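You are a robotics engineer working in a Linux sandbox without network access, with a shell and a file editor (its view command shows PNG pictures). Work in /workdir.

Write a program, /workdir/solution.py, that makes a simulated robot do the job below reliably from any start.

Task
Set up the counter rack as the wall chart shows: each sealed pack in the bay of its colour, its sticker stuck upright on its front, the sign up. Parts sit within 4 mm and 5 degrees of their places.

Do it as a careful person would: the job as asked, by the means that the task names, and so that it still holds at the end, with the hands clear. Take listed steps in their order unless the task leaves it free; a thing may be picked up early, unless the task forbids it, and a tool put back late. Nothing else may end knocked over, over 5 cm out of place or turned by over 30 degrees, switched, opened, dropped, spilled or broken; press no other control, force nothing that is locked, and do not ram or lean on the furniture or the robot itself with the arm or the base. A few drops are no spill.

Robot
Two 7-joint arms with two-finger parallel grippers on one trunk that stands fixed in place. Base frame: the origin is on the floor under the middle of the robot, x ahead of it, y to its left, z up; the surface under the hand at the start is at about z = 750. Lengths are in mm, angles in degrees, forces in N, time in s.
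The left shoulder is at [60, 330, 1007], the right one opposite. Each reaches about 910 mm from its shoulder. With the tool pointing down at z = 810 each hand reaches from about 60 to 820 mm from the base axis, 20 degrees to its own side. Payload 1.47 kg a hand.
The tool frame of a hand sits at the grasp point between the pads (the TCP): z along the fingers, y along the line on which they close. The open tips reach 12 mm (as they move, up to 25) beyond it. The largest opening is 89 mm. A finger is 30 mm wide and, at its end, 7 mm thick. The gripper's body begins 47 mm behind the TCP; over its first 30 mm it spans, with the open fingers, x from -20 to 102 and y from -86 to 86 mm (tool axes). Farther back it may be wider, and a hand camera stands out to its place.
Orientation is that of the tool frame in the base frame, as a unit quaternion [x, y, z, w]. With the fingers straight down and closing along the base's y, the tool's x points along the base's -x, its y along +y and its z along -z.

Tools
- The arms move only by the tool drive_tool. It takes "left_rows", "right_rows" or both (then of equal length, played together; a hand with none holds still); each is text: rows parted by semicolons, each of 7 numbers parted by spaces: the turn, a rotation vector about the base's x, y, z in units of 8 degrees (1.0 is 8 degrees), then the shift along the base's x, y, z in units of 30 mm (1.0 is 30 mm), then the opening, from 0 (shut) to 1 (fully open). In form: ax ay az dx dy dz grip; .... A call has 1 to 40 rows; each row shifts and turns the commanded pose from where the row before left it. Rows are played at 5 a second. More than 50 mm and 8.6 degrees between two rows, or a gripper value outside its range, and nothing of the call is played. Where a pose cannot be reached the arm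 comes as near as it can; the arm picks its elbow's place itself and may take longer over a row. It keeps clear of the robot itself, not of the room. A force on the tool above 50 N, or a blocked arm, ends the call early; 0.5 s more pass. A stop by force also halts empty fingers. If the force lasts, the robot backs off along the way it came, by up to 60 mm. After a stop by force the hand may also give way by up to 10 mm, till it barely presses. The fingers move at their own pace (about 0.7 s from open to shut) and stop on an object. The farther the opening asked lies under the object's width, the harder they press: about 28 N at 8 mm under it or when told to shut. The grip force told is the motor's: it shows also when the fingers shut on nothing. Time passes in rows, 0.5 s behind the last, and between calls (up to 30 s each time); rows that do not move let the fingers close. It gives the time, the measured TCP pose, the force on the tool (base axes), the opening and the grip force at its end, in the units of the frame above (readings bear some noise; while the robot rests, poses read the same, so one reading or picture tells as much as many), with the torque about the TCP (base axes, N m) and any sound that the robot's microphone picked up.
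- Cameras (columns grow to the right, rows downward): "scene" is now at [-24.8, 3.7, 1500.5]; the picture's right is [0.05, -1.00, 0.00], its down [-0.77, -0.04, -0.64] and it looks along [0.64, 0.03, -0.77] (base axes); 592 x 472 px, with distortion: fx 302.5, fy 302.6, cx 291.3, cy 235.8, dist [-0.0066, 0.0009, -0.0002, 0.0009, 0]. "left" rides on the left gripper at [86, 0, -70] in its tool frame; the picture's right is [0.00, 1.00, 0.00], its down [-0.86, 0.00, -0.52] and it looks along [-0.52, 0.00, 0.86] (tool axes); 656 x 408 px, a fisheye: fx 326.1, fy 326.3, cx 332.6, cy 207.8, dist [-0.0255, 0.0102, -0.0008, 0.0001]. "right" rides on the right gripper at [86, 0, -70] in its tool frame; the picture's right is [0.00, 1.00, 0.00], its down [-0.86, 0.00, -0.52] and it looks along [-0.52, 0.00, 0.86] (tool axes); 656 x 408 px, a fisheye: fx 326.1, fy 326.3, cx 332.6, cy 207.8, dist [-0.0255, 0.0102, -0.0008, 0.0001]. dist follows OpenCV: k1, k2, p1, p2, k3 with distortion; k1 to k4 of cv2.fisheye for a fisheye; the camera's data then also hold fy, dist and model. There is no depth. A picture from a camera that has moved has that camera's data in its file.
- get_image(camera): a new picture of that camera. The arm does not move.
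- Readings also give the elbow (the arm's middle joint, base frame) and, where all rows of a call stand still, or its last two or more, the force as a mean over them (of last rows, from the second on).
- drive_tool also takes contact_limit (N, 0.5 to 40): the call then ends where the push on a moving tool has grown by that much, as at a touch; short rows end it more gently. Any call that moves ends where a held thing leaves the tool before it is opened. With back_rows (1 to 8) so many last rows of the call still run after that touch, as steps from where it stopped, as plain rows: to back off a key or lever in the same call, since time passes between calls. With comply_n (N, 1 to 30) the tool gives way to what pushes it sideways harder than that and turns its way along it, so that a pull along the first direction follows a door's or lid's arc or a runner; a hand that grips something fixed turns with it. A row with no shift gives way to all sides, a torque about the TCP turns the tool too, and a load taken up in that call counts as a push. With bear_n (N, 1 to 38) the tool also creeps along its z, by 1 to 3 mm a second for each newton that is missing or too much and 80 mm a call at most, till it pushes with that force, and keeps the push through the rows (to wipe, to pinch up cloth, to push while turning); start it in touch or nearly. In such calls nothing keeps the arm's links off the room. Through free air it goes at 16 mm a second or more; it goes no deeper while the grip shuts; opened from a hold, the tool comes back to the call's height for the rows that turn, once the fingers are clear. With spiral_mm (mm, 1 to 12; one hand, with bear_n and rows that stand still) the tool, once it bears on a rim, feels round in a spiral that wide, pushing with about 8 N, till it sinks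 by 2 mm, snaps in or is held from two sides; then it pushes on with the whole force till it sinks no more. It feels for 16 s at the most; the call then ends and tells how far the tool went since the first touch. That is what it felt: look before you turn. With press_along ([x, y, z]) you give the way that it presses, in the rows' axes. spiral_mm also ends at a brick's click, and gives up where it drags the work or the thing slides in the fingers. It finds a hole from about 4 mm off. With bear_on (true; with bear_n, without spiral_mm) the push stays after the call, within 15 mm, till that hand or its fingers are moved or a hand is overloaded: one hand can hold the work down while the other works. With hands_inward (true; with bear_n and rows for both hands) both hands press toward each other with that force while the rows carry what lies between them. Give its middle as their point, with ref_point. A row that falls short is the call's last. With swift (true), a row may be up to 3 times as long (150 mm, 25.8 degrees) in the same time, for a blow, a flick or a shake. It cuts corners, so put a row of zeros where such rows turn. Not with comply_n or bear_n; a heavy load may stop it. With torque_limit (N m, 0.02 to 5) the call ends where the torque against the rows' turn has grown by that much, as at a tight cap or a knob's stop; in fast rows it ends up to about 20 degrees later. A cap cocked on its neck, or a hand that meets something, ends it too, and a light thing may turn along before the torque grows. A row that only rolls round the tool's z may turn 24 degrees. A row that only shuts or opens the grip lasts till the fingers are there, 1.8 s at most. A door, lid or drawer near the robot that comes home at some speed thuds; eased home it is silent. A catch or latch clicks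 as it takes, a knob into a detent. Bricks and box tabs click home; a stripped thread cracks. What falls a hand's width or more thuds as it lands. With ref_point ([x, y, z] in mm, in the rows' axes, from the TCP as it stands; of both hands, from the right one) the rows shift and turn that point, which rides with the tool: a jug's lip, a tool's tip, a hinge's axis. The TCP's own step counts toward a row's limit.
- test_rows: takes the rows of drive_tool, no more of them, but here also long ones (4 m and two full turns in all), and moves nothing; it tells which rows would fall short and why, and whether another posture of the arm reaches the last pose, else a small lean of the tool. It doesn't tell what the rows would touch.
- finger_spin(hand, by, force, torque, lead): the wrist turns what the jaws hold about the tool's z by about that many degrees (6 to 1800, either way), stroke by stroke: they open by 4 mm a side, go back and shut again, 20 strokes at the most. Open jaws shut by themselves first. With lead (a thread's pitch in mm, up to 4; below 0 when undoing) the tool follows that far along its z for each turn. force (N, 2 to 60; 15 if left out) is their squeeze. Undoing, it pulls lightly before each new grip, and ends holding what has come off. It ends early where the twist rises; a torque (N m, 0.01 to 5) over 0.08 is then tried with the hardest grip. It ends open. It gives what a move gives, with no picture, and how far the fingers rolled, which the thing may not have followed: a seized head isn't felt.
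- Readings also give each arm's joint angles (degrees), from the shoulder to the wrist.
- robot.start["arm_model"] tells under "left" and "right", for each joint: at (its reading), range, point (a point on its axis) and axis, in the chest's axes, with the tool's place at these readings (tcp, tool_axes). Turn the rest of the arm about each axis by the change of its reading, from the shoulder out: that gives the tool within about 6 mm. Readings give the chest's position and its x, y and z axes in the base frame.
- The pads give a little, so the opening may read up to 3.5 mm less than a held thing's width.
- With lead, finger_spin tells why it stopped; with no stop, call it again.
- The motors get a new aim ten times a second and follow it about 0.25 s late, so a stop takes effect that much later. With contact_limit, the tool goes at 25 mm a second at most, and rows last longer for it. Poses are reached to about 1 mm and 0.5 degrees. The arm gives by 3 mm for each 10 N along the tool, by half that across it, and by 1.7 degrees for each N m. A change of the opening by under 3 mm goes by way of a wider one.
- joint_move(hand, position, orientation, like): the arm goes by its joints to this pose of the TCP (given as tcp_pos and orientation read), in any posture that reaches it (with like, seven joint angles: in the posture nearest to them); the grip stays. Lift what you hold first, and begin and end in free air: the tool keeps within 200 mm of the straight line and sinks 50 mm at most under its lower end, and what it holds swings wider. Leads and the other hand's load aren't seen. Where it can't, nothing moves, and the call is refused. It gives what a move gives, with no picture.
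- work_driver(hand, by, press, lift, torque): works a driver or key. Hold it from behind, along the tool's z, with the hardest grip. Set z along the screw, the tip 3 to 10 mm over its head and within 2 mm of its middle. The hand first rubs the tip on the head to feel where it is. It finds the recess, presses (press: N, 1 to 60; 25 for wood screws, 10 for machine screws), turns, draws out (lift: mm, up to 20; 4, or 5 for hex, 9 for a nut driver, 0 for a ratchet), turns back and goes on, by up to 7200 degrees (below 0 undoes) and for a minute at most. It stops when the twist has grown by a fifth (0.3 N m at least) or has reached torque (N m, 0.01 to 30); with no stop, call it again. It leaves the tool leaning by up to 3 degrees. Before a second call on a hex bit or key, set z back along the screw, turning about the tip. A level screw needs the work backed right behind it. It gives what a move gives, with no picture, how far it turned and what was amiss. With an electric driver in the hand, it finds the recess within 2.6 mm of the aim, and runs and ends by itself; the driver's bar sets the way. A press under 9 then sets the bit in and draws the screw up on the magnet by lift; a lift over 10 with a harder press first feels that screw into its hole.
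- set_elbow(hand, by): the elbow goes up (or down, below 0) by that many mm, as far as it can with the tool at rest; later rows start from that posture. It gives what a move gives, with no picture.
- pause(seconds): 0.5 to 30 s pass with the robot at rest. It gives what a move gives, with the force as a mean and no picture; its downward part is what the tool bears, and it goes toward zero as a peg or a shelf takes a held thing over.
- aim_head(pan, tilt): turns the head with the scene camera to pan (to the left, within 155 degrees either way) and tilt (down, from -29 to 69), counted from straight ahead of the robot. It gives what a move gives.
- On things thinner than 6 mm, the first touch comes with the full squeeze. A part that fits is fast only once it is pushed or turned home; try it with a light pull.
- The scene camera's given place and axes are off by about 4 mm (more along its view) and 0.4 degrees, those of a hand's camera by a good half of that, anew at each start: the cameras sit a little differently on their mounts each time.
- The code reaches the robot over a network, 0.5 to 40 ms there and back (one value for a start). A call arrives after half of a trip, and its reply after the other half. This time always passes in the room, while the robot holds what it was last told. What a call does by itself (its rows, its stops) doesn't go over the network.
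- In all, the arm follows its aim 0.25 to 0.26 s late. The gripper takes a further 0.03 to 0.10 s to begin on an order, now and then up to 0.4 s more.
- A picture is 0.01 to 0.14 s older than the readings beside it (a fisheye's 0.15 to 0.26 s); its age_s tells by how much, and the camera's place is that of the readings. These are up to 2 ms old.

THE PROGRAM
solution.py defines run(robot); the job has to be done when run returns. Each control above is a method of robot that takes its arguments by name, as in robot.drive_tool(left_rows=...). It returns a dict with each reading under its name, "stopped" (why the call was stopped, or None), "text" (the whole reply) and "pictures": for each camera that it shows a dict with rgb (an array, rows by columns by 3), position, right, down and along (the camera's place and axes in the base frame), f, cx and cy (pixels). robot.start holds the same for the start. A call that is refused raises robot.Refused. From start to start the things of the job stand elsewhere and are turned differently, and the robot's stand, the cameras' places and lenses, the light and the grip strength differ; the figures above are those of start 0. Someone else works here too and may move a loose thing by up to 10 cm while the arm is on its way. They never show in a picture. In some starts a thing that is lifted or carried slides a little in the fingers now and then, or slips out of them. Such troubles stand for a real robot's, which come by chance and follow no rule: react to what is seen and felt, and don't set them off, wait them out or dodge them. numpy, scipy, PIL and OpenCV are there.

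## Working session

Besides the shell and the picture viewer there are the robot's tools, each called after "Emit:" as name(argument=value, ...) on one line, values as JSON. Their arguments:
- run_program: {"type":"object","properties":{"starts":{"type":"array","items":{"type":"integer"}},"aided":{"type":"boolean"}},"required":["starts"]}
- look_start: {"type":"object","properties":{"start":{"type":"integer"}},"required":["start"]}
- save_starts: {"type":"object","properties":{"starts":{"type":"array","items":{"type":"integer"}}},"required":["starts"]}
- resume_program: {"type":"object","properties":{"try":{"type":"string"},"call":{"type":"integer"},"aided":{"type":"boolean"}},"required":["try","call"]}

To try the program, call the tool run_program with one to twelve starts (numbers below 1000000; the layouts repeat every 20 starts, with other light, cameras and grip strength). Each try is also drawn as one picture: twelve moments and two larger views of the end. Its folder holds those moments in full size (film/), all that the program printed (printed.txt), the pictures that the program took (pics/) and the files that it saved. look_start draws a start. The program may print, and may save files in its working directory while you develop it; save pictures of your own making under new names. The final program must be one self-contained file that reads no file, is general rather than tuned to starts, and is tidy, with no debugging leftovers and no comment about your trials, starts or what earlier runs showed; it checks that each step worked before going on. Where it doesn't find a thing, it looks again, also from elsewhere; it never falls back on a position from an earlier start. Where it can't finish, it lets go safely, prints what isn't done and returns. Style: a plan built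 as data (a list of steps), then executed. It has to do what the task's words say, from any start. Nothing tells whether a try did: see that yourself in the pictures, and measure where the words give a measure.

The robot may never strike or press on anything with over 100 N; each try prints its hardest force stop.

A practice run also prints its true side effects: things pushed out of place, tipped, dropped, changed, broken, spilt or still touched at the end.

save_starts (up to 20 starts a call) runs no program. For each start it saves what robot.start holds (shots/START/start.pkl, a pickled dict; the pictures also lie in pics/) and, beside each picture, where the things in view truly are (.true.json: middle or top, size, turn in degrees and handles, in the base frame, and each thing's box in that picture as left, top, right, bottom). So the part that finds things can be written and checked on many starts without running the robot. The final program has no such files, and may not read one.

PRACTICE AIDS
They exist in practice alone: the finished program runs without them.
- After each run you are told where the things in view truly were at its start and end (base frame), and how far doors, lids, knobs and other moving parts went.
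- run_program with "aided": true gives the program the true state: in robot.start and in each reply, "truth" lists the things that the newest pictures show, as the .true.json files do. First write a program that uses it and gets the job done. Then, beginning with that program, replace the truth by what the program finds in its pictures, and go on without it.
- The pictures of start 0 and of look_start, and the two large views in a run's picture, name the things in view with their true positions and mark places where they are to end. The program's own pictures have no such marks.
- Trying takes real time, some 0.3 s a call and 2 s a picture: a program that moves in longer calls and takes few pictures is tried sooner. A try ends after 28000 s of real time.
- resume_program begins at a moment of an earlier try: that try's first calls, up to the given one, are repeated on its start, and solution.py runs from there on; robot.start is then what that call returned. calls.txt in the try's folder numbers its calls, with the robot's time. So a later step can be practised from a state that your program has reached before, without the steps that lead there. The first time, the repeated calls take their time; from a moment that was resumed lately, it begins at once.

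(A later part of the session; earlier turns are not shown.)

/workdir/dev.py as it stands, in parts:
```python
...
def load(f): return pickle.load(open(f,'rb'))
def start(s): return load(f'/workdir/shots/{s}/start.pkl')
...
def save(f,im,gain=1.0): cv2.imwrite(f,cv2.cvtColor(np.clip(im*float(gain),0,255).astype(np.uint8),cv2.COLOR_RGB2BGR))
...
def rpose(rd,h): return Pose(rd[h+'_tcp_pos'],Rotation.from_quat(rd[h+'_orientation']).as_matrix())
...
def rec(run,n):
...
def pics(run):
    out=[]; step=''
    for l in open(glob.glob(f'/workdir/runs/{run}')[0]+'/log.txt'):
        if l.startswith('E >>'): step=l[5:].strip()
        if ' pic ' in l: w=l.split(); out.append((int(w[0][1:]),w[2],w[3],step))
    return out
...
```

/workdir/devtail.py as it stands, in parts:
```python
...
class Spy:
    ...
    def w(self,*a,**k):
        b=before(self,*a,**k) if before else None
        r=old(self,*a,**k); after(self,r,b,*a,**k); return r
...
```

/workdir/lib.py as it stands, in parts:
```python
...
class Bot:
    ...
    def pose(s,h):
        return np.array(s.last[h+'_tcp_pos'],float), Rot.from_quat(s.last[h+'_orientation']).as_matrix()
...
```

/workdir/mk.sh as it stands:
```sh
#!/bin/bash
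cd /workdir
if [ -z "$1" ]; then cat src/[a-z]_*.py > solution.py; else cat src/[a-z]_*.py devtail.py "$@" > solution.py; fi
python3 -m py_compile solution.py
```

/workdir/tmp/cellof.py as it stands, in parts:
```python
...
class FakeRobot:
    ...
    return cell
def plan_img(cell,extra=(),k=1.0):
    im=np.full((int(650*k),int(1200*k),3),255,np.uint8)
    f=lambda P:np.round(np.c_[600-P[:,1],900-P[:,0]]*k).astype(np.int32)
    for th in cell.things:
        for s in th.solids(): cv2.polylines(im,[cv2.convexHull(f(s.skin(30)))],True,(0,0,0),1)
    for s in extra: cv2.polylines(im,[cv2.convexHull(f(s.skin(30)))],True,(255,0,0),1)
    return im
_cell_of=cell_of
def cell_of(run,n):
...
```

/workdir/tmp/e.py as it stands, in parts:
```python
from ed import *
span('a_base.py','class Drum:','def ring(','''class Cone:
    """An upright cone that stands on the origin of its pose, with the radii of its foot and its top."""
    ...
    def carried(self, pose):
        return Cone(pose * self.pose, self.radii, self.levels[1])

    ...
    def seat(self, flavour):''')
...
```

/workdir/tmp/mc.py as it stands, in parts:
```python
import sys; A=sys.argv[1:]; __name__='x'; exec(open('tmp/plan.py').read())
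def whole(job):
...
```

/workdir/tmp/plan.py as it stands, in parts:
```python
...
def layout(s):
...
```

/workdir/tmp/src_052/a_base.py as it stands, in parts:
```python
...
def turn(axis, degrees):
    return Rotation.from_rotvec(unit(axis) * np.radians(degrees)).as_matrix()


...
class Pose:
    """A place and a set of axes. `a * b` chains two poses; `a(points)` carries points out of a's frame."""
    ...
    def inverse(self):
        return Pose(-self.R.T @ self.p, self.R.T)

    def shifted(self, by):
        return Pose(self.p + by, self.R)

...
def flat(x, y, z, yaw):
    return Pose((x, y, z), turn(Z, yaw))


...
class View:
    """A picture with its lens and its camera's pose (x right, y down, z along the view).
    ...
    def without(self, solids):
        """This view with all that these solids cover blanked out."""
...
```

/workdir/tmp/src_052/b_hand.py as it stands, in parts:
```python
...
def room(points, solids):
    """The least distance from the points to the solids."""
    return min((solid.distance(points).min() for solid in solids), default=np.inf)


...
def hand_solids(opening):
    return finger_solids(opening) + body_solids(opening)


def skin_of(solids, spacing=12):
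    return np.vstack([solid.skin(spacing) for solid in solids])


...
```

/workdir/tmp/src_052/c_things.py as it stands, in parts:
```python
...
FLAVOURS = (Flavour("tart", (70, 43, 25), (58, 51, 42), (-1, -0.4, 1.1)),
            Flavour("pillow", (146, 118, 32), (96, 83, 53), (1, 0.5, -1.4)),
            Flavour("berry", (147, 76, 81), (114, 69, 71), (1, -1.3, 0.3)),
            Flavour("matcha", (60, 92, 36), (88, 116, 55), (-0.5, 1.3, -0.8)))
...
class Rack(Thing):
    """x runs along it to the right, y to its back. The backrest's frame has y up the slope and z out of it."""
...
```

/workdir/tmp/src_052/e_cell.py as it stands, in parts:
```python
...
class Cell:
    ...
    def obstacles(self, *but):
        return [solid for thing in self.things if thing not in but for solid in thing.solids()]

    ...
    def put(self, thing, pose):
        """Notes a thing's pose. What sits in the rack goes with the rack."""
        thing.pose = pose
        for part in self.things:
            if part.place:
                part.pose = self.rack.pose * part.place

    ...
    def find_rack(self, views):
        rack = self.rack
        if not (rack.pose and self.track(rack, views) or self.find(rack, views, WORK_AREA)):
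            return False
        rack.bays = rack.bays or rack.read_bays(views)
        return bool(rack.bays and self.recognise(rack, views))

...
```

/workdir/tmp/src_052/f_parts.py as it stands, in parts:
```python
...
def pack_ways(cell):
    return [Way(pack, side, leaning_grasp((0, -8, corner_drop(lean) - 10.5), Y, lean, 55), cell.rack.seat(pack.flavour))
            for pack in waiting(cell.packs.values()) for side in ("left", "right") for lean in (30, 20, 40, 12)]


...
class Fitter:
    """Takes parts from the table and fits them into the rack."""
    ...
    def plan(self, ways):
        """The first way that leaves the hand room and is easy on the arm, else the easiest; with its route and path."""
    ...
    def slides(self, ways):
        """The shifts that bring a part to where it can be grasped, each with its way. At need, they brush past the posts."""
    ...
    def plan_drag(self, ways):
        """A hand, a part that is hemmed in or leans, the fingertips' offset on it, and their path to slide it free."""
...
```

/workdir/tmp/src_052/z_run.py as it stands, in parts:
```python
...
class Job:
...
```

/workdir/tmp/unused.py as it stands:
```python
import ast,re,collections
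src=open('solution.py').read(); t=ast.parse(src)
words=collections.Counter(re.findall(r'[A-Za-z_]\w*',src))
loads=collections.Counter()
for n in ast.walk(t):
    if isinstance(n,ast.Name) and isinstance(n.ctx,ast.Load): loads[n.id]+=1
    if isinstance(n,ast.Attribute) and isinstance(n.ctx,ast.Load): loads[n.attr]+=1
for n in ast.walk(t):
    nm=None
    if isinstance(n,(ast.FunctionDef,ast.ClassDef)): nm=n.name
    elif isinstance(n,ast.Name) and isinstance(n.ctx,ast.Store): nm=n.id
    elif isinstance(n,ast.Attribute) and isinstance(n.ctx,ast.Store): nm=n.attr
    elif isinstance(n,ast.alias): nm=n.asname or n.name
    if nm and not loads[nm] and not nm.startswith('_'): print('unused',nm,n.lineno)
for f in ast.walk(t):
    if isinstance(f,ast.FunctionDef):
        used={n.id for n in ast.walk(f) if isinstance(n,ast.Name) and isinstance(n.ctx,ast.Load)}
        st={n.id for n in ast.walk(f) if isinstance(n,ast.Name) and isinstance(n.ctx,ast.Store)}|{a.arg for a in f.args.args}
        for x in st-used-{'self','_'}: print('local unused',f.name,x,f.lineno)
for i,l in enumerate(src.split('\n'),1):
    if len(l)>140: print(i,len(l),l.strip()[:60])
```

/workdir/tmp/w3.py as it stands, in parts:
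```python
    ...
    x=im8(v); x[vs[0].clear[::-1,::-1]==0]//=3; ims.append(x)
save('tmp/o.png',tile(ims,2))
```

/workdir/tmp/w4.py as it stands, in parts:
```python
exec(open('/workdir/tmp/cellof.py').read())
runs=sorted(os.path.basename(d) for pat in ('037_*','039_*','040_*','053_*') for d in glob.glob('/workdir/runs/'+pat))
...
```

```bash
cd /workdir; grep -n 'class Drum' src/*; sed -i "s#span('a_base.py'#span('b_hand.py'#" tmp/e.py; PYTHONPATH=. python3 tmp/e.py; diff <(cat tmp/src_052/*.py) <(cat src/*.py) | grep -c '^[<>]'
cat > tmp/w6.py <<'E'
import sys; A=sys.argv[1:]; __name__='x'; exec(open('tmp/plan.py').read())
for seed in range(int(A[0]),int(A[1])):
    rng=np.random.default_rng(seed); s=seed%20; job=layout(s); cell=job.cell; F=job.fitter; t0=time.time()
    if not cell.bowl.pose: cell.bowl.pose=Pose(cell.packs[FLAVOURS[3]].pose.p*(1,1,0)+(126,15,750))
    th=cell.packs[FLAVOURS[rng.choice([3,3,3,0])]]; p0=th.pose
    for q in cell.packs.values():
        if q is not th: q.place=cell.rack.seat(q.flavour)
    cell.put(cell.rack,cell.rack.pose)
    drum=Cone(cell.bowl.pose,(76,76),68)
    for _ in range(500):
        by=rng.uniform(20,100)*turn(Z,rng.uniform(0,360))@X; p=p0.shifted(by); sk=p(skin_of(th.shape))
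        if room(sk,cell.obstacles(th))>1 and room(sk,[drum])<2: th.pose=p; break
    else: continue
    out=[]; ways=pack_ways(cell); pl=F.plan(ways)
    for _ in range(3):
        if pl: break
        try:
            h,_,off,path=F.plan_drag(ways); by=path[2].p-path[1].p; th.pose=th.pose.shifted(by); out.append('DRAG %s aside %s'%(by[:2].round(),off.p[:2].round())); pl=F.plan(ways)
        except Trouble as e: break
    print(seed,th.name,p.p[:2].round(),'under rim %.0f'%-room(sk,[drum]),'OK' if pl else 'FAIL',*out,'%.0fs'%(time.time()-t0),flush=True)
E
(./py tmp/w6.py 0 25 > tmp/a.txt & ./py tmp/w6.py 25 50 > tmp/b.txt; wait); cat tmp/a.txt tmp/b.txt
```

```text
src/b_hand.py:36:class Drum:
32
1 matcha pack [573. 281.] under rim 2 OK 0s
2 tart pack [615. 431.] under rim -1 OK DRAG [-65.  38.] aside [0. 0.] 2s
3 tart pack [566. 370.] under rim 4 OK DRAG [-75.   0.] aside [0. 0.] 2s
4 matcha pack [709. 264.] under rim 1 OK DRAG [-50.   0.] aside [0. 0.] 1s
5 matcha pack [621. 260.] under rim 5 OK DRAG [-75.   0.] aside [0. 0.] 2s
6 matcha pack [719. 306.] under rim 7 OK DRAG [-75.   0.] aside [-7.  0.] 3s
8 matcha pack [680. 240.] under rim 13 OK DRAG [-75.   0.] aside [-7.  0.] 5s
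9 matcha pack [617. 280.] under rim 1 OK DRAG [-65.  38.] aside [0. 0.] 3s
10 tart pack [670. 405.] under rim 3 OK DRAG [-75.   0.] aside [0. 0.] 1s
11 matcha pack [577. 343.] under rim 12 OK DRAG [-75.   0.] aside [-7.  0.] 2s
12 matcha pack [728. 321.] under rim 15 OK DRAG [-87. -50.] aside [0. 0.] 2s
14 matcha pack [572. 331.] under rim 7 OK DRAG [-100.    0.] aside [0. 0.] 2s
16 matcha pack [664. 264.] under rim -2 OK DRAG [-65.  38.] aside [0. 0.] 3s
17 matcha pack [564. 319.] under rim -2 OK DRAG [-75.   0.] aside [0. 0.] 2s
19 matcha pack [630. 288.] under rim 13 OK DRAG [-75.   0.] aside [-7.  0.] 2s
21 matcha pack [576. 321.] under rim 13 OK DRAG [-50.   0.] aside [-7.  0.] 3s
22 tart pack [614. 462.] under rim -2 OK DRAG [-75.   0.] aside [0. 0.] 2s
23 matcha pack [574. 387.] under rim 6 OK DRAG [-75.   0.] aside [0. 0.] 2s
24 matcha pack [722. 383.] under rim 0 OK DRAG [-75.   0.] aside [0. 0.] 1s
25 matcha pack [618. 301.] under rim 1 OK DRAG [-75.   0.] aside [0. 0.] 2s
27 matcha pack [680. 263.] under rim 10 OK DRAG [-65. -38.] aside [-7.  0.] 3s
28 matcha pack [674. 176.] under rim -2 OK 5s
30 matcha pack [669. 316.] under rim 1 OK DRAG [-65.  38.] aside [0. 0.] 2s
31 matcha pack [570. 360.] under rim 4 OK DRAG [-75.   0.] aside [0. 0.] 2s
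33 tart pack [614. 265.] under rim -2 OK DRAG [-65.  38.] aside [0. 0.] 2s
34 matcha pack [567. 233.] under rim 0 OK DRAG [-50.   0.] aside [0. 0.] 2s
35 matcha pack [725. 212.] under rim 11 OK DRAG [-87.  50.] aside [-7.  0.] 4s
36 matcha pack [676. 326.] under rim 10 OK DRAG [-75.   0.] aside [0. 0.] 2s
37 matcha pack [580. 289.] under rim 14 OK DRAG [-75.   0.] aside [-14.   0.] 2s
38 matcha pack [737. 397.] under rim 16 OK DRAG [-100.    0.] aside [-7.  0.] 3s
40 matcha pack [666. 359.] under rim 1 OK DRAG [-65.  38.] aside [0. 0.] 2s
41 matcha pack [598. 259.] under rim 7 FAIL 4s
42 matcha pack [622. 429.] under rim 6 OK DRAG [-75.   0.] aside [0. 0.] 2s
43 matcha pack [571. 306.] under rim 6 OK DRAG [-75.   0.] aside [0. 0.] 2s
44 matcha pack [739. 387.] under rim 16 OK DRAG [-100.    0.] aside [7. 0.] 2s
46 matcha pack [717. 315.] under rim 4 OK DRAG [-75.   0.] aside [0. 0.] 3s
47 matcha pack [675. 226.] under rim 6 OK DRAG [-75.   0.] aside [0. 0.] 3s
48 matcha pack [670. 232.] under rim 3 OK DRAG [-75.   0.] aside [0. 0.] 9s
49 matcha pack [615. 261.] under rim -2 OK DRAG [-65.  38.] aside [0. 0.] 3s
```

```bash
cd /workdir; cat > tmp/w7.py <<'E'
import sys; sys.argv=['','41','42']
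exec(open('tmp/w6.py').read())
_src=open('tmp/cellof.py').read(); exec(_src[_src.index('def plan_img'):_src.index('_cell_of=')])
save('tmp/o.png',plan_img(cell)[:,:800])
print('bowl',cell.bowl.pose.p,'rack',cell.rack.pose.p,'room',room(th.pose(skin_of(th.shape)),cell.obstacles(th)))
sl=list(itertools.islice(F.slides(ways),6)); print([(w.side,b.round()) for w,b in sl])
skin=skin_of(th.shape)
for b in range(0,360,30):
    by=50*turn(Z,b)@X; print(b,np.round([room(th.pose(skin)+s*by,cell.obstacles(th)) for s in np.linspace(0,1,6)],1))
E
./py tmp/w7.py
```

```text
41 matcha pack [598. 259.] under rim 7 FAIL 7s
bowl [670. 370. 750.] rack [515.  51. 750.] room 1.2029254988410614
[]
0 [ 1.2  6.3  2.1 -0.6 -1.7 -2.2]
30 [  1.2   2.7  -6.  -14.1 -21.2 -26.6]
60 [  1.2   1.8  -8.1 -18.  -27.7 -37.2]
90 [  1.2   1.7  -3.1  -9.1 -13.6 -16. ]
120 [ 1.2 -3.3  3.4  5.9  7.1  9.7]
150 [ 1.2 -5.  -4.4 -0.4  4.   9. ]
180 [ 1.2 -5.  -5.  -5.  -5.  -5. ]
210 [ 1.2 -5.  -5.  -5.  -5.  -5. ]
240 [ 1.2 -4.2 -5.  -5.  -5.  -5. ]
270 [ 1.2  0.7  0.2 -0.4 -0.9 -1.4]
300 [ 1.2  5.7 10.3 14.8 19.4 23.9]
330 [ 1.2  9.6 12.4 14.9 18.6 23.2]
```

View /workdir/tmp/o.png

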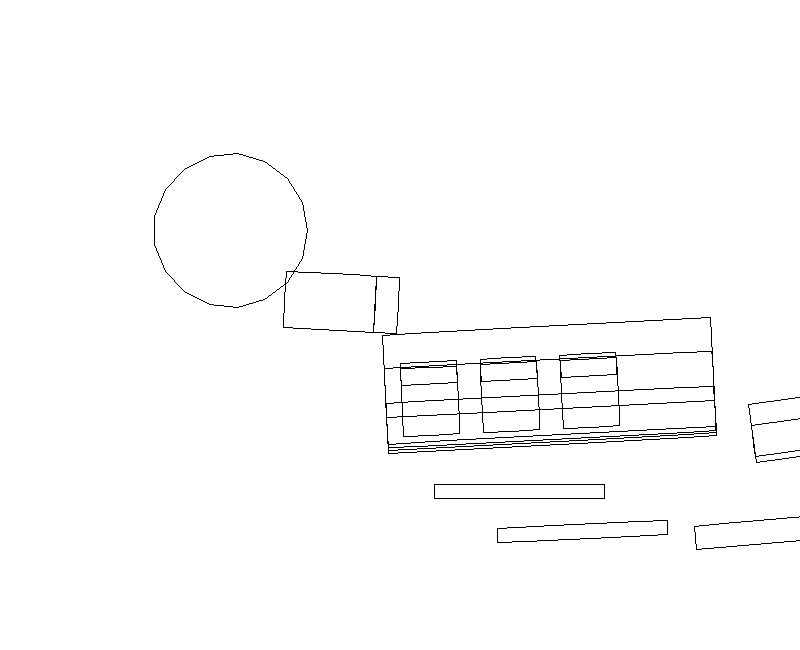

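```bash
cd /workdir; cat > tmp/w8.py <<'E'
exec(open('/workdir/tmp/cellof.py').read())
runs=sorted(os.path.basename(d) for pat in ('037_*','039_*','040_*','053_*') for d in glob.glob('/workdir/runs/'+pat))
for run in runs:
    pp=pics(run)[:4]; ns=[p[0] for p in pp]
    last=rec(run,ns[3]); vs=[]
    for n in ns[:3]:
        p,t,rd,c,st=load(f'/workdir/runs/{run}/%03d.pkl'%n); m,W,_=last.st['hands'][c]; o='left' if c=='right' else 'right'
        v=View(p,Pose(*m),W).without([b.carried(rpose(rd,c)) for b in hand_solids(rd[c+'_grip_width'])[:8]]+[b.carried(rpose(rd,o)) for b in hand_solids(rd[o+'_grip_width'])]); vs.append(v)
        T=[x for x in t if x['name']=='counter rack'] or T
    cell=Cell(FakeRobot(start(0))); ok=cell.find_rack(vs); tr=flat(*T[0]['centre'][:2],750,T[0]['yaw'])
    print(run,ok,cell.rack.pose and (tr.inverse()*cell.rack.pose).p[:2].round(1),flush=True)
E
(./py tmp/w8.py > tmp/a.txt 2>&1 &) ; ./mk.sh /dev/null; python3 tmp/unused.py
```

```text
unused lastlike 1749
local unused lines eye 660
local unused lines eye 737
local unused lines eye 751
local unused lines eye 769
local unused keep b 1747
local unused like b 1749
local unused fell v 1753
local unused fell b 1753
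local unused refitted c 1757
local unused refitted b 1757
local unused spotted b 1765
local unused spotted r 1765
1715 154 s.upd(rep); who='/'.join(f.name for f in traceback.extract_s
1718 151 st={'hands':{n:(h.mount_error and (h.mount_error.p,h.mount_e
1719 149 'things':[(t.name,t.pose and (t.pose.p,t.pose.R),t.place and
1720 173 pickle.dump((rep['pictures'][c],rep.get('truth'),{a:b for a,
1727 380 log('  #%d'%s.n,name[:5],h[0],who,np.round(rep[h+'_tcp_pos']
1751 213 wrap(Cell,'recognise',lambda c,r,b,th,v:log('E recog',th.nam
1759 153 log('E refit',th.name,'fit %.2f'%r[1],'moved',(th.pose.inver
1761 155 wrap(Fitter,'sits_right',lambda f,r,b,w,v:log('E sits',w.thi
1762 165 wrap(Fitter,'lies_between_fingers',lambda f,r,b,h,th:log('E 
1763 171 wrap(Labeller,'find_on_liner',lambda f,r,b,th:log('E liner',
1767 204 log('E spot',th.name,'measure' if held else 'check','fit %.2
1772 259 wrap(Hand,'_note',lambda h,r,b,rep,goal,slack:OFF.write('#%d
1782 161 finally: log('E END clock',S.last.get('clock'),'calls',S.n,'
```

Emit:
resume_program(try="runs/053_start180", call=95, aided=true)

```text
start 180: the program ran to its end; ended at 609 s after 240 calls; force stops 0; side effects: none; picture: runs/054_start180/film.png
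truly, at the start (base frame, mm): counter rack middle [601.0, 83.0, 796.0], turned -91.0 degrees; sealed tart pack middle [560.0, 411.0, 763.0], turned -176.0 degrees; tart sticker middle [621.0, -212.0, 805.0], turned -85.0 degrees; sealed pillow biscuit pack middle [482.0, 229.0, 763.0], turned -173.0 degrees; pillow biscuit sticker middle [629.0, -312.0, 805.0], turned -85.0 degrees; sealed berry biscuit pack middle [459.0, 392.0, 763.0], turned 175.0 degrees; berry biscuit sticker middle [617.0, -162.0, 805.0], turned -85.0 degrees; sealed matcha biscuit pack middle [644.0, 352.0, 763.0], turned 177.0 degrees; matcha biscuit sticker middle [625.0, -262.0, 805.0], turned -85.0 degrees; sign post middle [445.0, 56.0, 757.0], turned -131.0 degrees; sign post middle [497.0, 17.0, 757.0], turned -143.0 degrees; shop sign middle [507.0, -229.0, 776.0], turned -94.0 degrees; sticker stand middle [623.0, -237.0, 780.0], turned -85.0 degrees
truly, at the end (base frame, mm): counter rack middle [601.0, 83.0, 796.0], turned -91.0 degrees; sealed tart pack middle [600.0, 203.0, 824.0], turned -91.0 degrees; tart sticker middle [621.0, -212.0, 805.0], turned -85.0 degrees; sealed pillow biscuit pack middle [598.0, 123.0, 824.0], turned -91.0 degrees; pillow biscuit sticker middle [629.0, -312.0, 805.0], turned -85.0 degrees; sealed berry biscuit pack middle [597.0, 44.0, 824.0], turned -91.0 degrees; berry biscuit sticker middle [617.0, -162.0, 805.0], turned -85.0 degrees; sealed matcha biscuit pack middle [676.0, 412.0, 763.0], turned 177.0 degrees; matcha biscuit sticker middle [625.0, -262.0, 805.0], turned -85.0 degrees; sign post middle [445.0, 56.0, 757.0], turned -131.0 degrees; sign post middle [497.0, 17.0, 757.0], turned -143.0 degrees; shop sign middle [507.0,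 -229.0, 776.0], turned -94.0 degrees
```

```bash
cd /workdir; grep -E '^E' runs/054_start180/log.txt | head -50 | cut -c1-150; awk '{print $2}' tmp/a.txt | sort | uniq -c; cut -d'[' -f2 tmp/a.txt | tr -d ']' | awk '{if($1*$1>m)m=$1*$1; if($2*$2>n)n=$2*$2} END{print sqrt(m),sqrt(n)}'
```

```text
E >> find the rack and the parts
E find rack True [604.  83.] err [0.1 2.8 0. ] y-0.2 t0/0
E recog rack True fit 0.99 like 0.61 moved [0.4 0. ] err [-0.4  2.7  0. ] y-0.2 t0/0
E recog rack True fit 0.98 like 0.63 moved [0.3 0.1] err [-0.5  2.4  0. ] y-0.1 t0/0
E TROUBLE the rack and its bays aren't to be seen
E >> find the rack and the parts: the rack and its bays aren't to be seen
E recog rack True fit 0.99 like 0.64 moved [0.2 0.1] err [-0.3  2.5  0. ] y-0.2 t0/0
E recog rack True fit 0.99 like 0.61 moved [0.1 0. ] err [-0.3  2.6  0. ] y-0.2 t0/0
E recog rack True fit 0.98 like 0.63 moved [0.2 0.1] err [-0.4  2.5  0. ] y-0.1 t0/0
E TROUBLE the rack and its bays aren't to be seen
E >> find the rack and the parts: the rack and its bays aren't to be seen
E recog rack True fit 1.00 like 0.64 moved [0.2 0. ] err [-0.2  2.6  0. ] y-0.1 t0/0
E recog rack True fit 0.99 like 0.61 moved [0.2 0.1] err [-0.3  2.6  0. ] y-0.2 t0/0
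E recog rack True fit 0.95 like 0.62 moved [0.3 0.1] err [-0.4  2.3  0. ] y-0.1 t0/0
E find rack False False err [-0.4  2.3  0. ] y-0.1 t0/0
E TROUBLE the rack and its bays aren't to be seen
E >> find the rack and the parts: the rack and its bays aren't to be seen
E recog rack True fit 0.99 like 0.64 moved [0.4 0.1] err [-0.2  2.6  0. ] y-0.2 t0/0
E recog rack True fit 0.99 like 0.61 moved [0.1 0. ] err [-0.1  2.7  0. ] y-0.2 t0/0
E recog rack True fit 0.99 like 0.62 moved [0.3 0.1] err [-0.3  2.5  0. ] y-0.1 t0/0
E TROUBLE the rack and its bays aren't to be seen
E >> find the rack and the parts: the rack and its bays aren't to be seen
E recog rack True fit 0.99 like 0.64 moved [0.2 0.1] err [-0.2  2.6  0. ] y-0.2 t0/0
E recog rack True fit 0.99 like 0.61 moved [0.2 0. ] err [-0.   2.7  0. ] y-0.2 t0/0
E recog rack True fit 0.96 like 0.62 moved [0.5 0.1] err [-0.3  2.4  0. ] y-0.1 t0/0
E find rack False False err [-0.3  2.4  0. ] y-0.1 t0/0
E TROUBLE the rack and its bays aren't to be seen
E >> find the rack and the parts: the rack and its bays aren't to be seen
E >> take the hands clear
E >> Not done: find the rack and the parts
E >> Not done: seat the first pack
E >> Not done: seat the second pack
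E >> Not done: seat the third pack
E >> Not done: seat the last pack
E >> Not done: stick on the tart sticker
E >> Not done: stick on the pillow sticker
E >> Not done: stick on the berry sticker
E >> Not done: stick on the matcha sticker
E >> Not done: stand the left post
E >> Not done: stand the right post
E >> Not done: put up the sign
E END clock 608.6 calls 240 real 502 cpu 8 {'test_rows': 7, 'drive_tool': 111, 'pause': 45, 'get_image': 66, 'joint_move': 265}
     36 True
2.7 2.7
```

```bash
cd /workdir; cat > tmp/ch180.py <<'E'

def cheat(S):
    old=Cell.find_rack
    def find_rack(c,views):
        c.rack.bays=dict(zip(FLAVOURS,Rack.bay_middles))
        for f in FLAVOURS[:3]: c.packs[f].place=c.rack.seat(f)
        return old(c,views)
    Cell.find_rack=find_rack
    plan=Job.plan
    Job.plan=lambda j:plan(j)[:2]
E
./mk.sh tmp/ch180.py
```

```text
(no output)
```

Emit:
resume_program(try="runs/053_start180", call=95, aided=true)

```text
start 180: the program ran to its end; ended at 363 s after 80 calls; force stops 0; side effects: none; picture: runs/055_start180/film.png
truly, at the start (base frame, mm): counter rack middle [601.0, 83.0, 796.0], turned -91.0 degrees; sealed tart pack middle [560.0, 411.0, 763.0], turned -176.0 degrees; tart sticker middle [621.0, -212.0, 805.0], turned -85.0 degrees; sealed pillow biscuit pack middle [482.0, 229.0, 763.0], turned -173.0 degrees; pillow biscuit sticker middle [629.0, -312.0, 805.0], turned -85.0 degrees; sealed berry biscuit pack middle [459.0, 392.0, 763.0], turned 175.0 degrees; berry biscuit sticker middle [617.0, -162.0, 805.0], turned -85.0 degrees; sealed matcha biscuit pack middle [644.0, 352.0, 763.0], turned 177.0 degrees; matcha biscuit sticker middle [625.0, -262.0, 805.0], turned -85.0 degrees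; sign post middle [445.0, 56.0, 757.0], turned -131.0 degrees; sign post middle [497.0, 17.0, 757.0], turned -143.0 degrees; shop sign middle [507.0, -229.0, 776.0], turned -94.0 degrees; sticker stand middle [623.0, -237.0, 780.0], turned -85.0 degrees
truly, at the end (base frame, mm): counter rack middle [601.0, 83.0, 796.0], turned -91.0 degrees; sealed tart pack middle [600.0, 203.0, 824.0], turned -91.0 degrees; tart sticker middle [621.0, -212.0, 805.0], turned -85.0 degrees; sealed pillow biscuit pack middle [598.0, 123.0, 824.0], turned -91.0 degrees; pillow biscuit sticker middle [629.0, -312.0, 805.0], turned -85.0 degrees; sealed berry biscuit pack middle [597.0, 44.0, 824.0], turned -91.0 degrees; berry biscuit sticker middle [617.0, -162.0, 805.0], turned -85.0 degrees; sealed matcha biscuit pack middle [676.0, 412.0, 763.0], turned 177.0 degrees; matcha biscuit sticker middle [625.0, -262.0, 805.0], turned -85.0 degrees; sign post middle [445.0, 56.0, 757.0], turned -131.0 degrees; sign post middle [497.0, 17.0, 757.0], turned -143.0 degrees; shop sign middle [507.0, -229.0, 776.0], turned -94.0 degrees
```

```bash
cd /workdir; grep -E '^E' runs/055_start180/log.txt | head -60 | cut -c1-150; ./mk.sh; python3 tmp/unused.py
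```

```text
E >> find the rack and the parts
E find rack True [604.  83.] err [-0.1  2.7  0. ] y-0.1 t0/0
E recog rack True fit 0.84 like 0.69 moved [0.3 0.1] err [0.1 2.8 0. ] y-0.2 t0/0
E find sign True [ 509. -230.] err [-0.8 -2.2  0. ] y0.3 t0/0
E find sticker stand True [ 626. -237.] err ?
E find bowl True [772. 370.] err [2.5 0.2 0. ] y89.9 t0/0
E find matcha pack True [676. 412.] err [-0.3  0.2  0. ] y-0.3 t0/0
E find post True [447.  56.] err [-0.5 -2.2  0. ] y46.1 t0/90
E find post True [500.  17.] err [-0.1 -2.9  0. ] y45.7 t0/90
E >> seat the first pack
E plan None
E TROUBLE there is no way to grasp the matcha pack
E >> seat the first pack: there is no way to grasp the matcha pack
E recog rack True fit 0.84 like 0.67 moved [0.2 0.1] err [0.3 2.7 0. ] y-0.3 t0/0
E find rack False False err [0.3 2.7 0. ] y-0.3 t0/0
E recog rack True fit 0.84 like 0.67 moved [0. 0.] err [0.3 2.7 0. ] y-0.3 t0/0
E recog sign True fit 0.96 like 0.77 moved [0.7 0.1] err [-0.3 -1.7  0. ] y0.2 t0/0
E recog sticker stand True fit 0.86 like 0.63 moved [0.6 0.7] err ?
E find sticker stand False False err ?
E recog bowl True fit 1.00 like 0.59 moved [0.6 0.1] err [ 1.9 -0.1  0. ] y89.8 t0/0
E find bowl False False err [ 1.9 -0.1  0. ] y89.8 t0/0
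E recog matcha pack True fit 0.90 like 0.62 moved [0.1 0.1] err [-0.4  0.1  0. ] y-0.2 t0/0
E find matcha pack False False err [-0.4  0.1  0. ] y-0.2 t0/0
E recog post True fit 0.91 like 0.77 moved [0.2 0.1] err [-0.5 -2.4  0. ] y46.0 t0/90
E recog post True fit 1.00 like 0.67 moved [0.2 0.2] err [-0.1 -2.8  0. ] y45.5 t0/90
E plan None
E TROUBLE there is no way to grasp the matcha pack
E >> seat the first pack: there is no way to grasp the matcha pack
E recog rack True fit 0.81 like 0.68 moved [0.3 0.2] err [0.1 2.5 0. ] y-0.1 t0/0
E find rack False False err [0.1 2.5 0. ] y-0.1 t0/0
E recog rack True fit 0.80 like 0.68 moved [0. 0.] err [0.1 2.5 0. ] y-0.1 t0/0
E recog sign True fit 0.99 like 0.79 moved [0.5 0. ] err [-0.6 -2.2  0. ] y0.2 t0/0
E recog sticker stand True fit 0.90 like 0.74 moved [0.3 0.7] err ?
E recog bowl True fit 0.96 like 0.59 moved [0.8 0.1] err [1.2 0.3 0. ] y89.7 t0/0
E find bowl False False err [1.2 0.3 0. ] y89.7 t0/0
E recog matcha pack True fit 0.97 like 0.61 moved [0.7 0.3] err [0.3 0.4 0. ] y0.1 t0/0
E find matcha pack False False err [0.3 0.4 0. ] y0.1 t0/0
E recog post True fit 0.98 like 0.78 moved [0.6 0.3] err [-0.6 -1.7  0. ] y46.3 t0/90
E recog post True fit 1.00 like 0.62 moved [0.2 0.4] err [-0.3 -2.8  0. ] y45.8 t0/90
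E plan None
E TROUBLE there is no way to grasp the matcha pack
E >> seat the first pack: there is no way to grasp the matcha pack
E recog rack True fit 0.85 like 0.70 moved [0.1 0.1] err [-0.   2.5  0. ] y-0.1 t0/0
E find rack False False err [-0.   2.5  0. ] y-0.1 t0/0
E recog rack True fit 0.86 like 0.70 moved [0. 0.] err [-0.   2.5  0. ] y-0.1 t0/0
E recog sign True fit 0.99 like 0.77 moved [0.2 0.1] err [-0.5 -2.   0. ] y0.3 t0/0
E recog sticker stand True fit 0.92 like 0.69 moved [0.2 0. ] err ?
E recog bowl True fit 0.98 like 0.59 moved [0.5 0.1] err [1.6 0.  0. ] y89.6 t0/0
E find bowl False False err [1.6 0.  0. ] y89.6 t0/0
E recog matcha pack True fit 0.85 like 0.55 moved [0.4 0.2] err [0.  0.1 0. ] y-0.1 t0/0
E find matcha pack False False err [0.  0.1 0. ] y-0.1 t0/0
E recog post True fit 1.00 like 0.79 moved [0.3 0.2] err [-0.3 -1.9  0. ] y46.1 t0/90
E recog post True fit 1.00 like 0.63 moved [0.3 0.2] err [-0.  -2.7  0. ] y45.7 t0/90
E plan None
E TROUBLE there is no way to grasp the matcha pack
E >> seat the first pack: there is no way to grasp the matcha pack
E recog rack True fit 0.83 like 0.67 moved [0.2 0.1] err [-0.   2.7  0. ] y-0.2 t0/0
E find rack False False err [-0.   2.7  0. ] y-0.2 t0/0
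E recog rack True fit 0.83 like 0.67 moved [0. 0.] err [-0.   2.7  0. ] y-0.2 t0/0
E recog sign True fit 0.98 like 0.76 moved [0.6 0.2] err [-0.  -1.7  0. ] y0.1 t0/0
unused run 1679
local unused lines eye 660
local unused lines eye 737
local unused lines eye 751
local unused lines eye 769
```

```bash
cd /workdir; cat > tmp/w9.py <<'E'
exec(open('/workdir/tmp/cellof.py').read())
for full in (True,False):
    c=(cell_of if full else _cell_of)('053_start180',111); th=c.packs[FLAVOURS[3]]; th.pose=flat(676,412,763,177)
    c.footprints=np.vstack([c.footprints,skin_of(c.obstacles(c.bowl),100)[:,:2]])
    F=Fitter(c); ways=pack_ways(c)
    sl=list(itertools.islice(F.slides(ways),4)); print(full,[(w.side,b.round()) for w,b in sl])
    try: h,t,off,path=F.plan_drag(ways); print(h.side,off.p,path[2].p-path[1].p)
    except Trouble as e: print(e)
E
./py tmp/w9.py
```

```text
True [('left', array([-65.,  37.,   0.])), ('left', array([-75.,   0.,   0.])), ('left', array([-65.,  37.,   0.])), ('left', array([-75.,   0.,   0.]))]
left [0. 0. 0.] [-64.95  37.5    0.  ]
False [('left', array([-65.,  37.,   0.])), ('left', array([-75.,   0.,   0.])), ('left', array([-65.,  37.,   0.])), ('left', array([-75.,   0.,   0.]))]
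left [0. 0. 0.] [-64.95  37.5    0.  ]
```

```bash
cd /workdir; sed -i 's/^        return old(c,views)/        c.footprints=np.vstack([c.footprints,[(430,450),(590,468),(455,172)]])\n        return old(c,views)/' tmp/ch180.py; ./mk.sh tmp/ch180.py
```

```text
(no output)
```

Emit:
resume_program(try="runs/053_start180", call=95, aided=true)

```text
start 180: the program ran to its end; ended at 265 s after 52 calls; force stops 0; side effects: none; picture: runs/056_start180/film.png
truly, at the start (base frame, mm): counter rack middle [601.0, 83.0, 796.0], turned -91.0 degrees; sealed tart pack middle [560.0, 411.0, 763.0], turned -176.0 degrees; tart sticker middle [621.0, -212.0, 805.0], turned -85.0 degrees; sealed pillow biscuit pack middle [482.0, 229.0, 763.0], turned -173.0 degrees; pillow biscuit sticker middle [629.0, -312.0, 805.0], turned -85.0 degrees; sealed berry biscuit pack middle [459.0, 392.0, 763.0], turned 175.0 degrees; berry biscuit sticker middle [617.0, -162.0, 805.0], turned -85.0 degrees; sealed matcha biscuit pack middle [644.0, 352.0, 763.0], turned 177.0 degrees; matcha biscuit sticker middle [625.0, -262.0, 805.0], turned -85.0 degrees; sign post middle [445.0, 56.0, 757.0], turned -131.0 degrees; sign post middle [497.0, 17.0, 757.0], turned -143.0 degrees; shop sign middle [507.0, -229.0, 776.0], turned -94.0 degrees; sticker stand middle [623.0, -237.0, 780.0], turned -85.0 degrees
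truly, at the end (base frame, mm): counter rack middle [601.0, 83.0, 796.0], turned -91.0 degrees; sealed tart pack middle [600.0, 203.0, 824.0], turned -91.0 degrees; tart sticker middle [621.0, -212.0, 805.0], turned -85.0 degrees; sealed pillow biscuit pack middle [598.0, 123.0, 824.0], turned -91.0 degrees; pillow biscuit sticker middle [629.0, -312.0, 805.0], turned -85.0 degrees; sealed berry biscuit pack middle [597.0, 44.0, 824.0], turned -91.0 degrees; berry biscuit sticker middle [617.0, -162.0, 805.0], turned -85.0 degrees; sealed matcha biscuit pack middle [595.0, -37.0, 824.0], turned -91.0 degrees; matcha biscuit sticker middle [625.0, -262.0, 805.0], turned -85.0 degrees; sign post middle [445.0, 56.0, 757.0], turned -131.0 degrees; sign post middle [497.0, 17.0, 757.0], turned -143.0 degrees; shop sign middle [507.0, -229.0, 776.0], turned -94.0 degrees
```

```bash
cd /workdir; grep -E '^E' runs/056_start180/log.txt | sed -n 10,40p | cut -c1-150; ./mk.sh
```

```text
E >> seat the first pack
E plan None
E drag matcha pack left [-75.   0.   0.] [0. 0. 0.]
E recog matcha pack True fit 0.98 like 0.37 moved [0.5 0. ] err [-0.2 -0.1  0. ] y-0.2 t0/0
E find matcha pack False False err [-0.2 -0.1  0. ] y-0.2 t0/0
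E recog matcha pack True fit 0.96 like 0.41 moved [1.7 0.1] err [ 0.3 -0.4  0. ] y-0.1 t0/0
E find matcha pack False False err [ 0.3 -0.4  0. ] y-0.1 t0/0
E plan ('matcha pack', 'left', 'lean 30', 37)
E recog matcha pack True fit 1.00 like 0.49 moved [0.8 0. ] err [0.1 0.3 0. ] y-0.1 t0/0
E find matcha pack False False err [0.1 0.3 0. ] y-0.1 t0/0
E between matcha pack True fit 0.83 [0.4 0. ] err [0.1 0.3 0. ] y-0.1 t0/0
E refit matcha pack fit 0.90 moved [ 1.2  0.1 -1.2] [-0.3  0.1  0.2] err [1.  0.5 0.3] y-0.0 t60/60 was [-0.2  0.4  1.5] y-0.2 t60/60
E recog rack True fit 0.60 like 0.58 moved [1.7 0. ] err [0.4 0.8 0. ] y-0.1 t0/0
E refit matcha pack fit 0.88 moved [-0.  -0.1 -0.3] [ 0.  0. -0.] err [ 1.   0.6 -0.9] y-0.0 t60/60 was [ 1.   0.7 -0.6] y-0.0 t60/60
E recog rack True fit 0.52 like 0.57 moved [0.2 0. ] err [0.2 0.9 0. ] y-0.1 t0/0
E recog rack True fit 0.51 like 0.60 moved [0.6 0.3] err [0.1 0.3 0. ] y0.2 t0/0
E refit matcha pack fit 1.00 moved [0.5 0.3 0.8] [0.3 0.  0. ] err [0.5 0.5 0. ] y0.2 t60/60 was [ 0.   0.1 -0.8] y0.2 t60/60
E sits matcha pack True fit 1.00 [1.  0.3]
E >> take the hands clear
E END clock 265.0 calls 52 real 170 cpu 10 {'test_rows': 2, 'drive_tool': 88, 'pause': 15, 'get_image': 19, 'joint_move': 37}
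```

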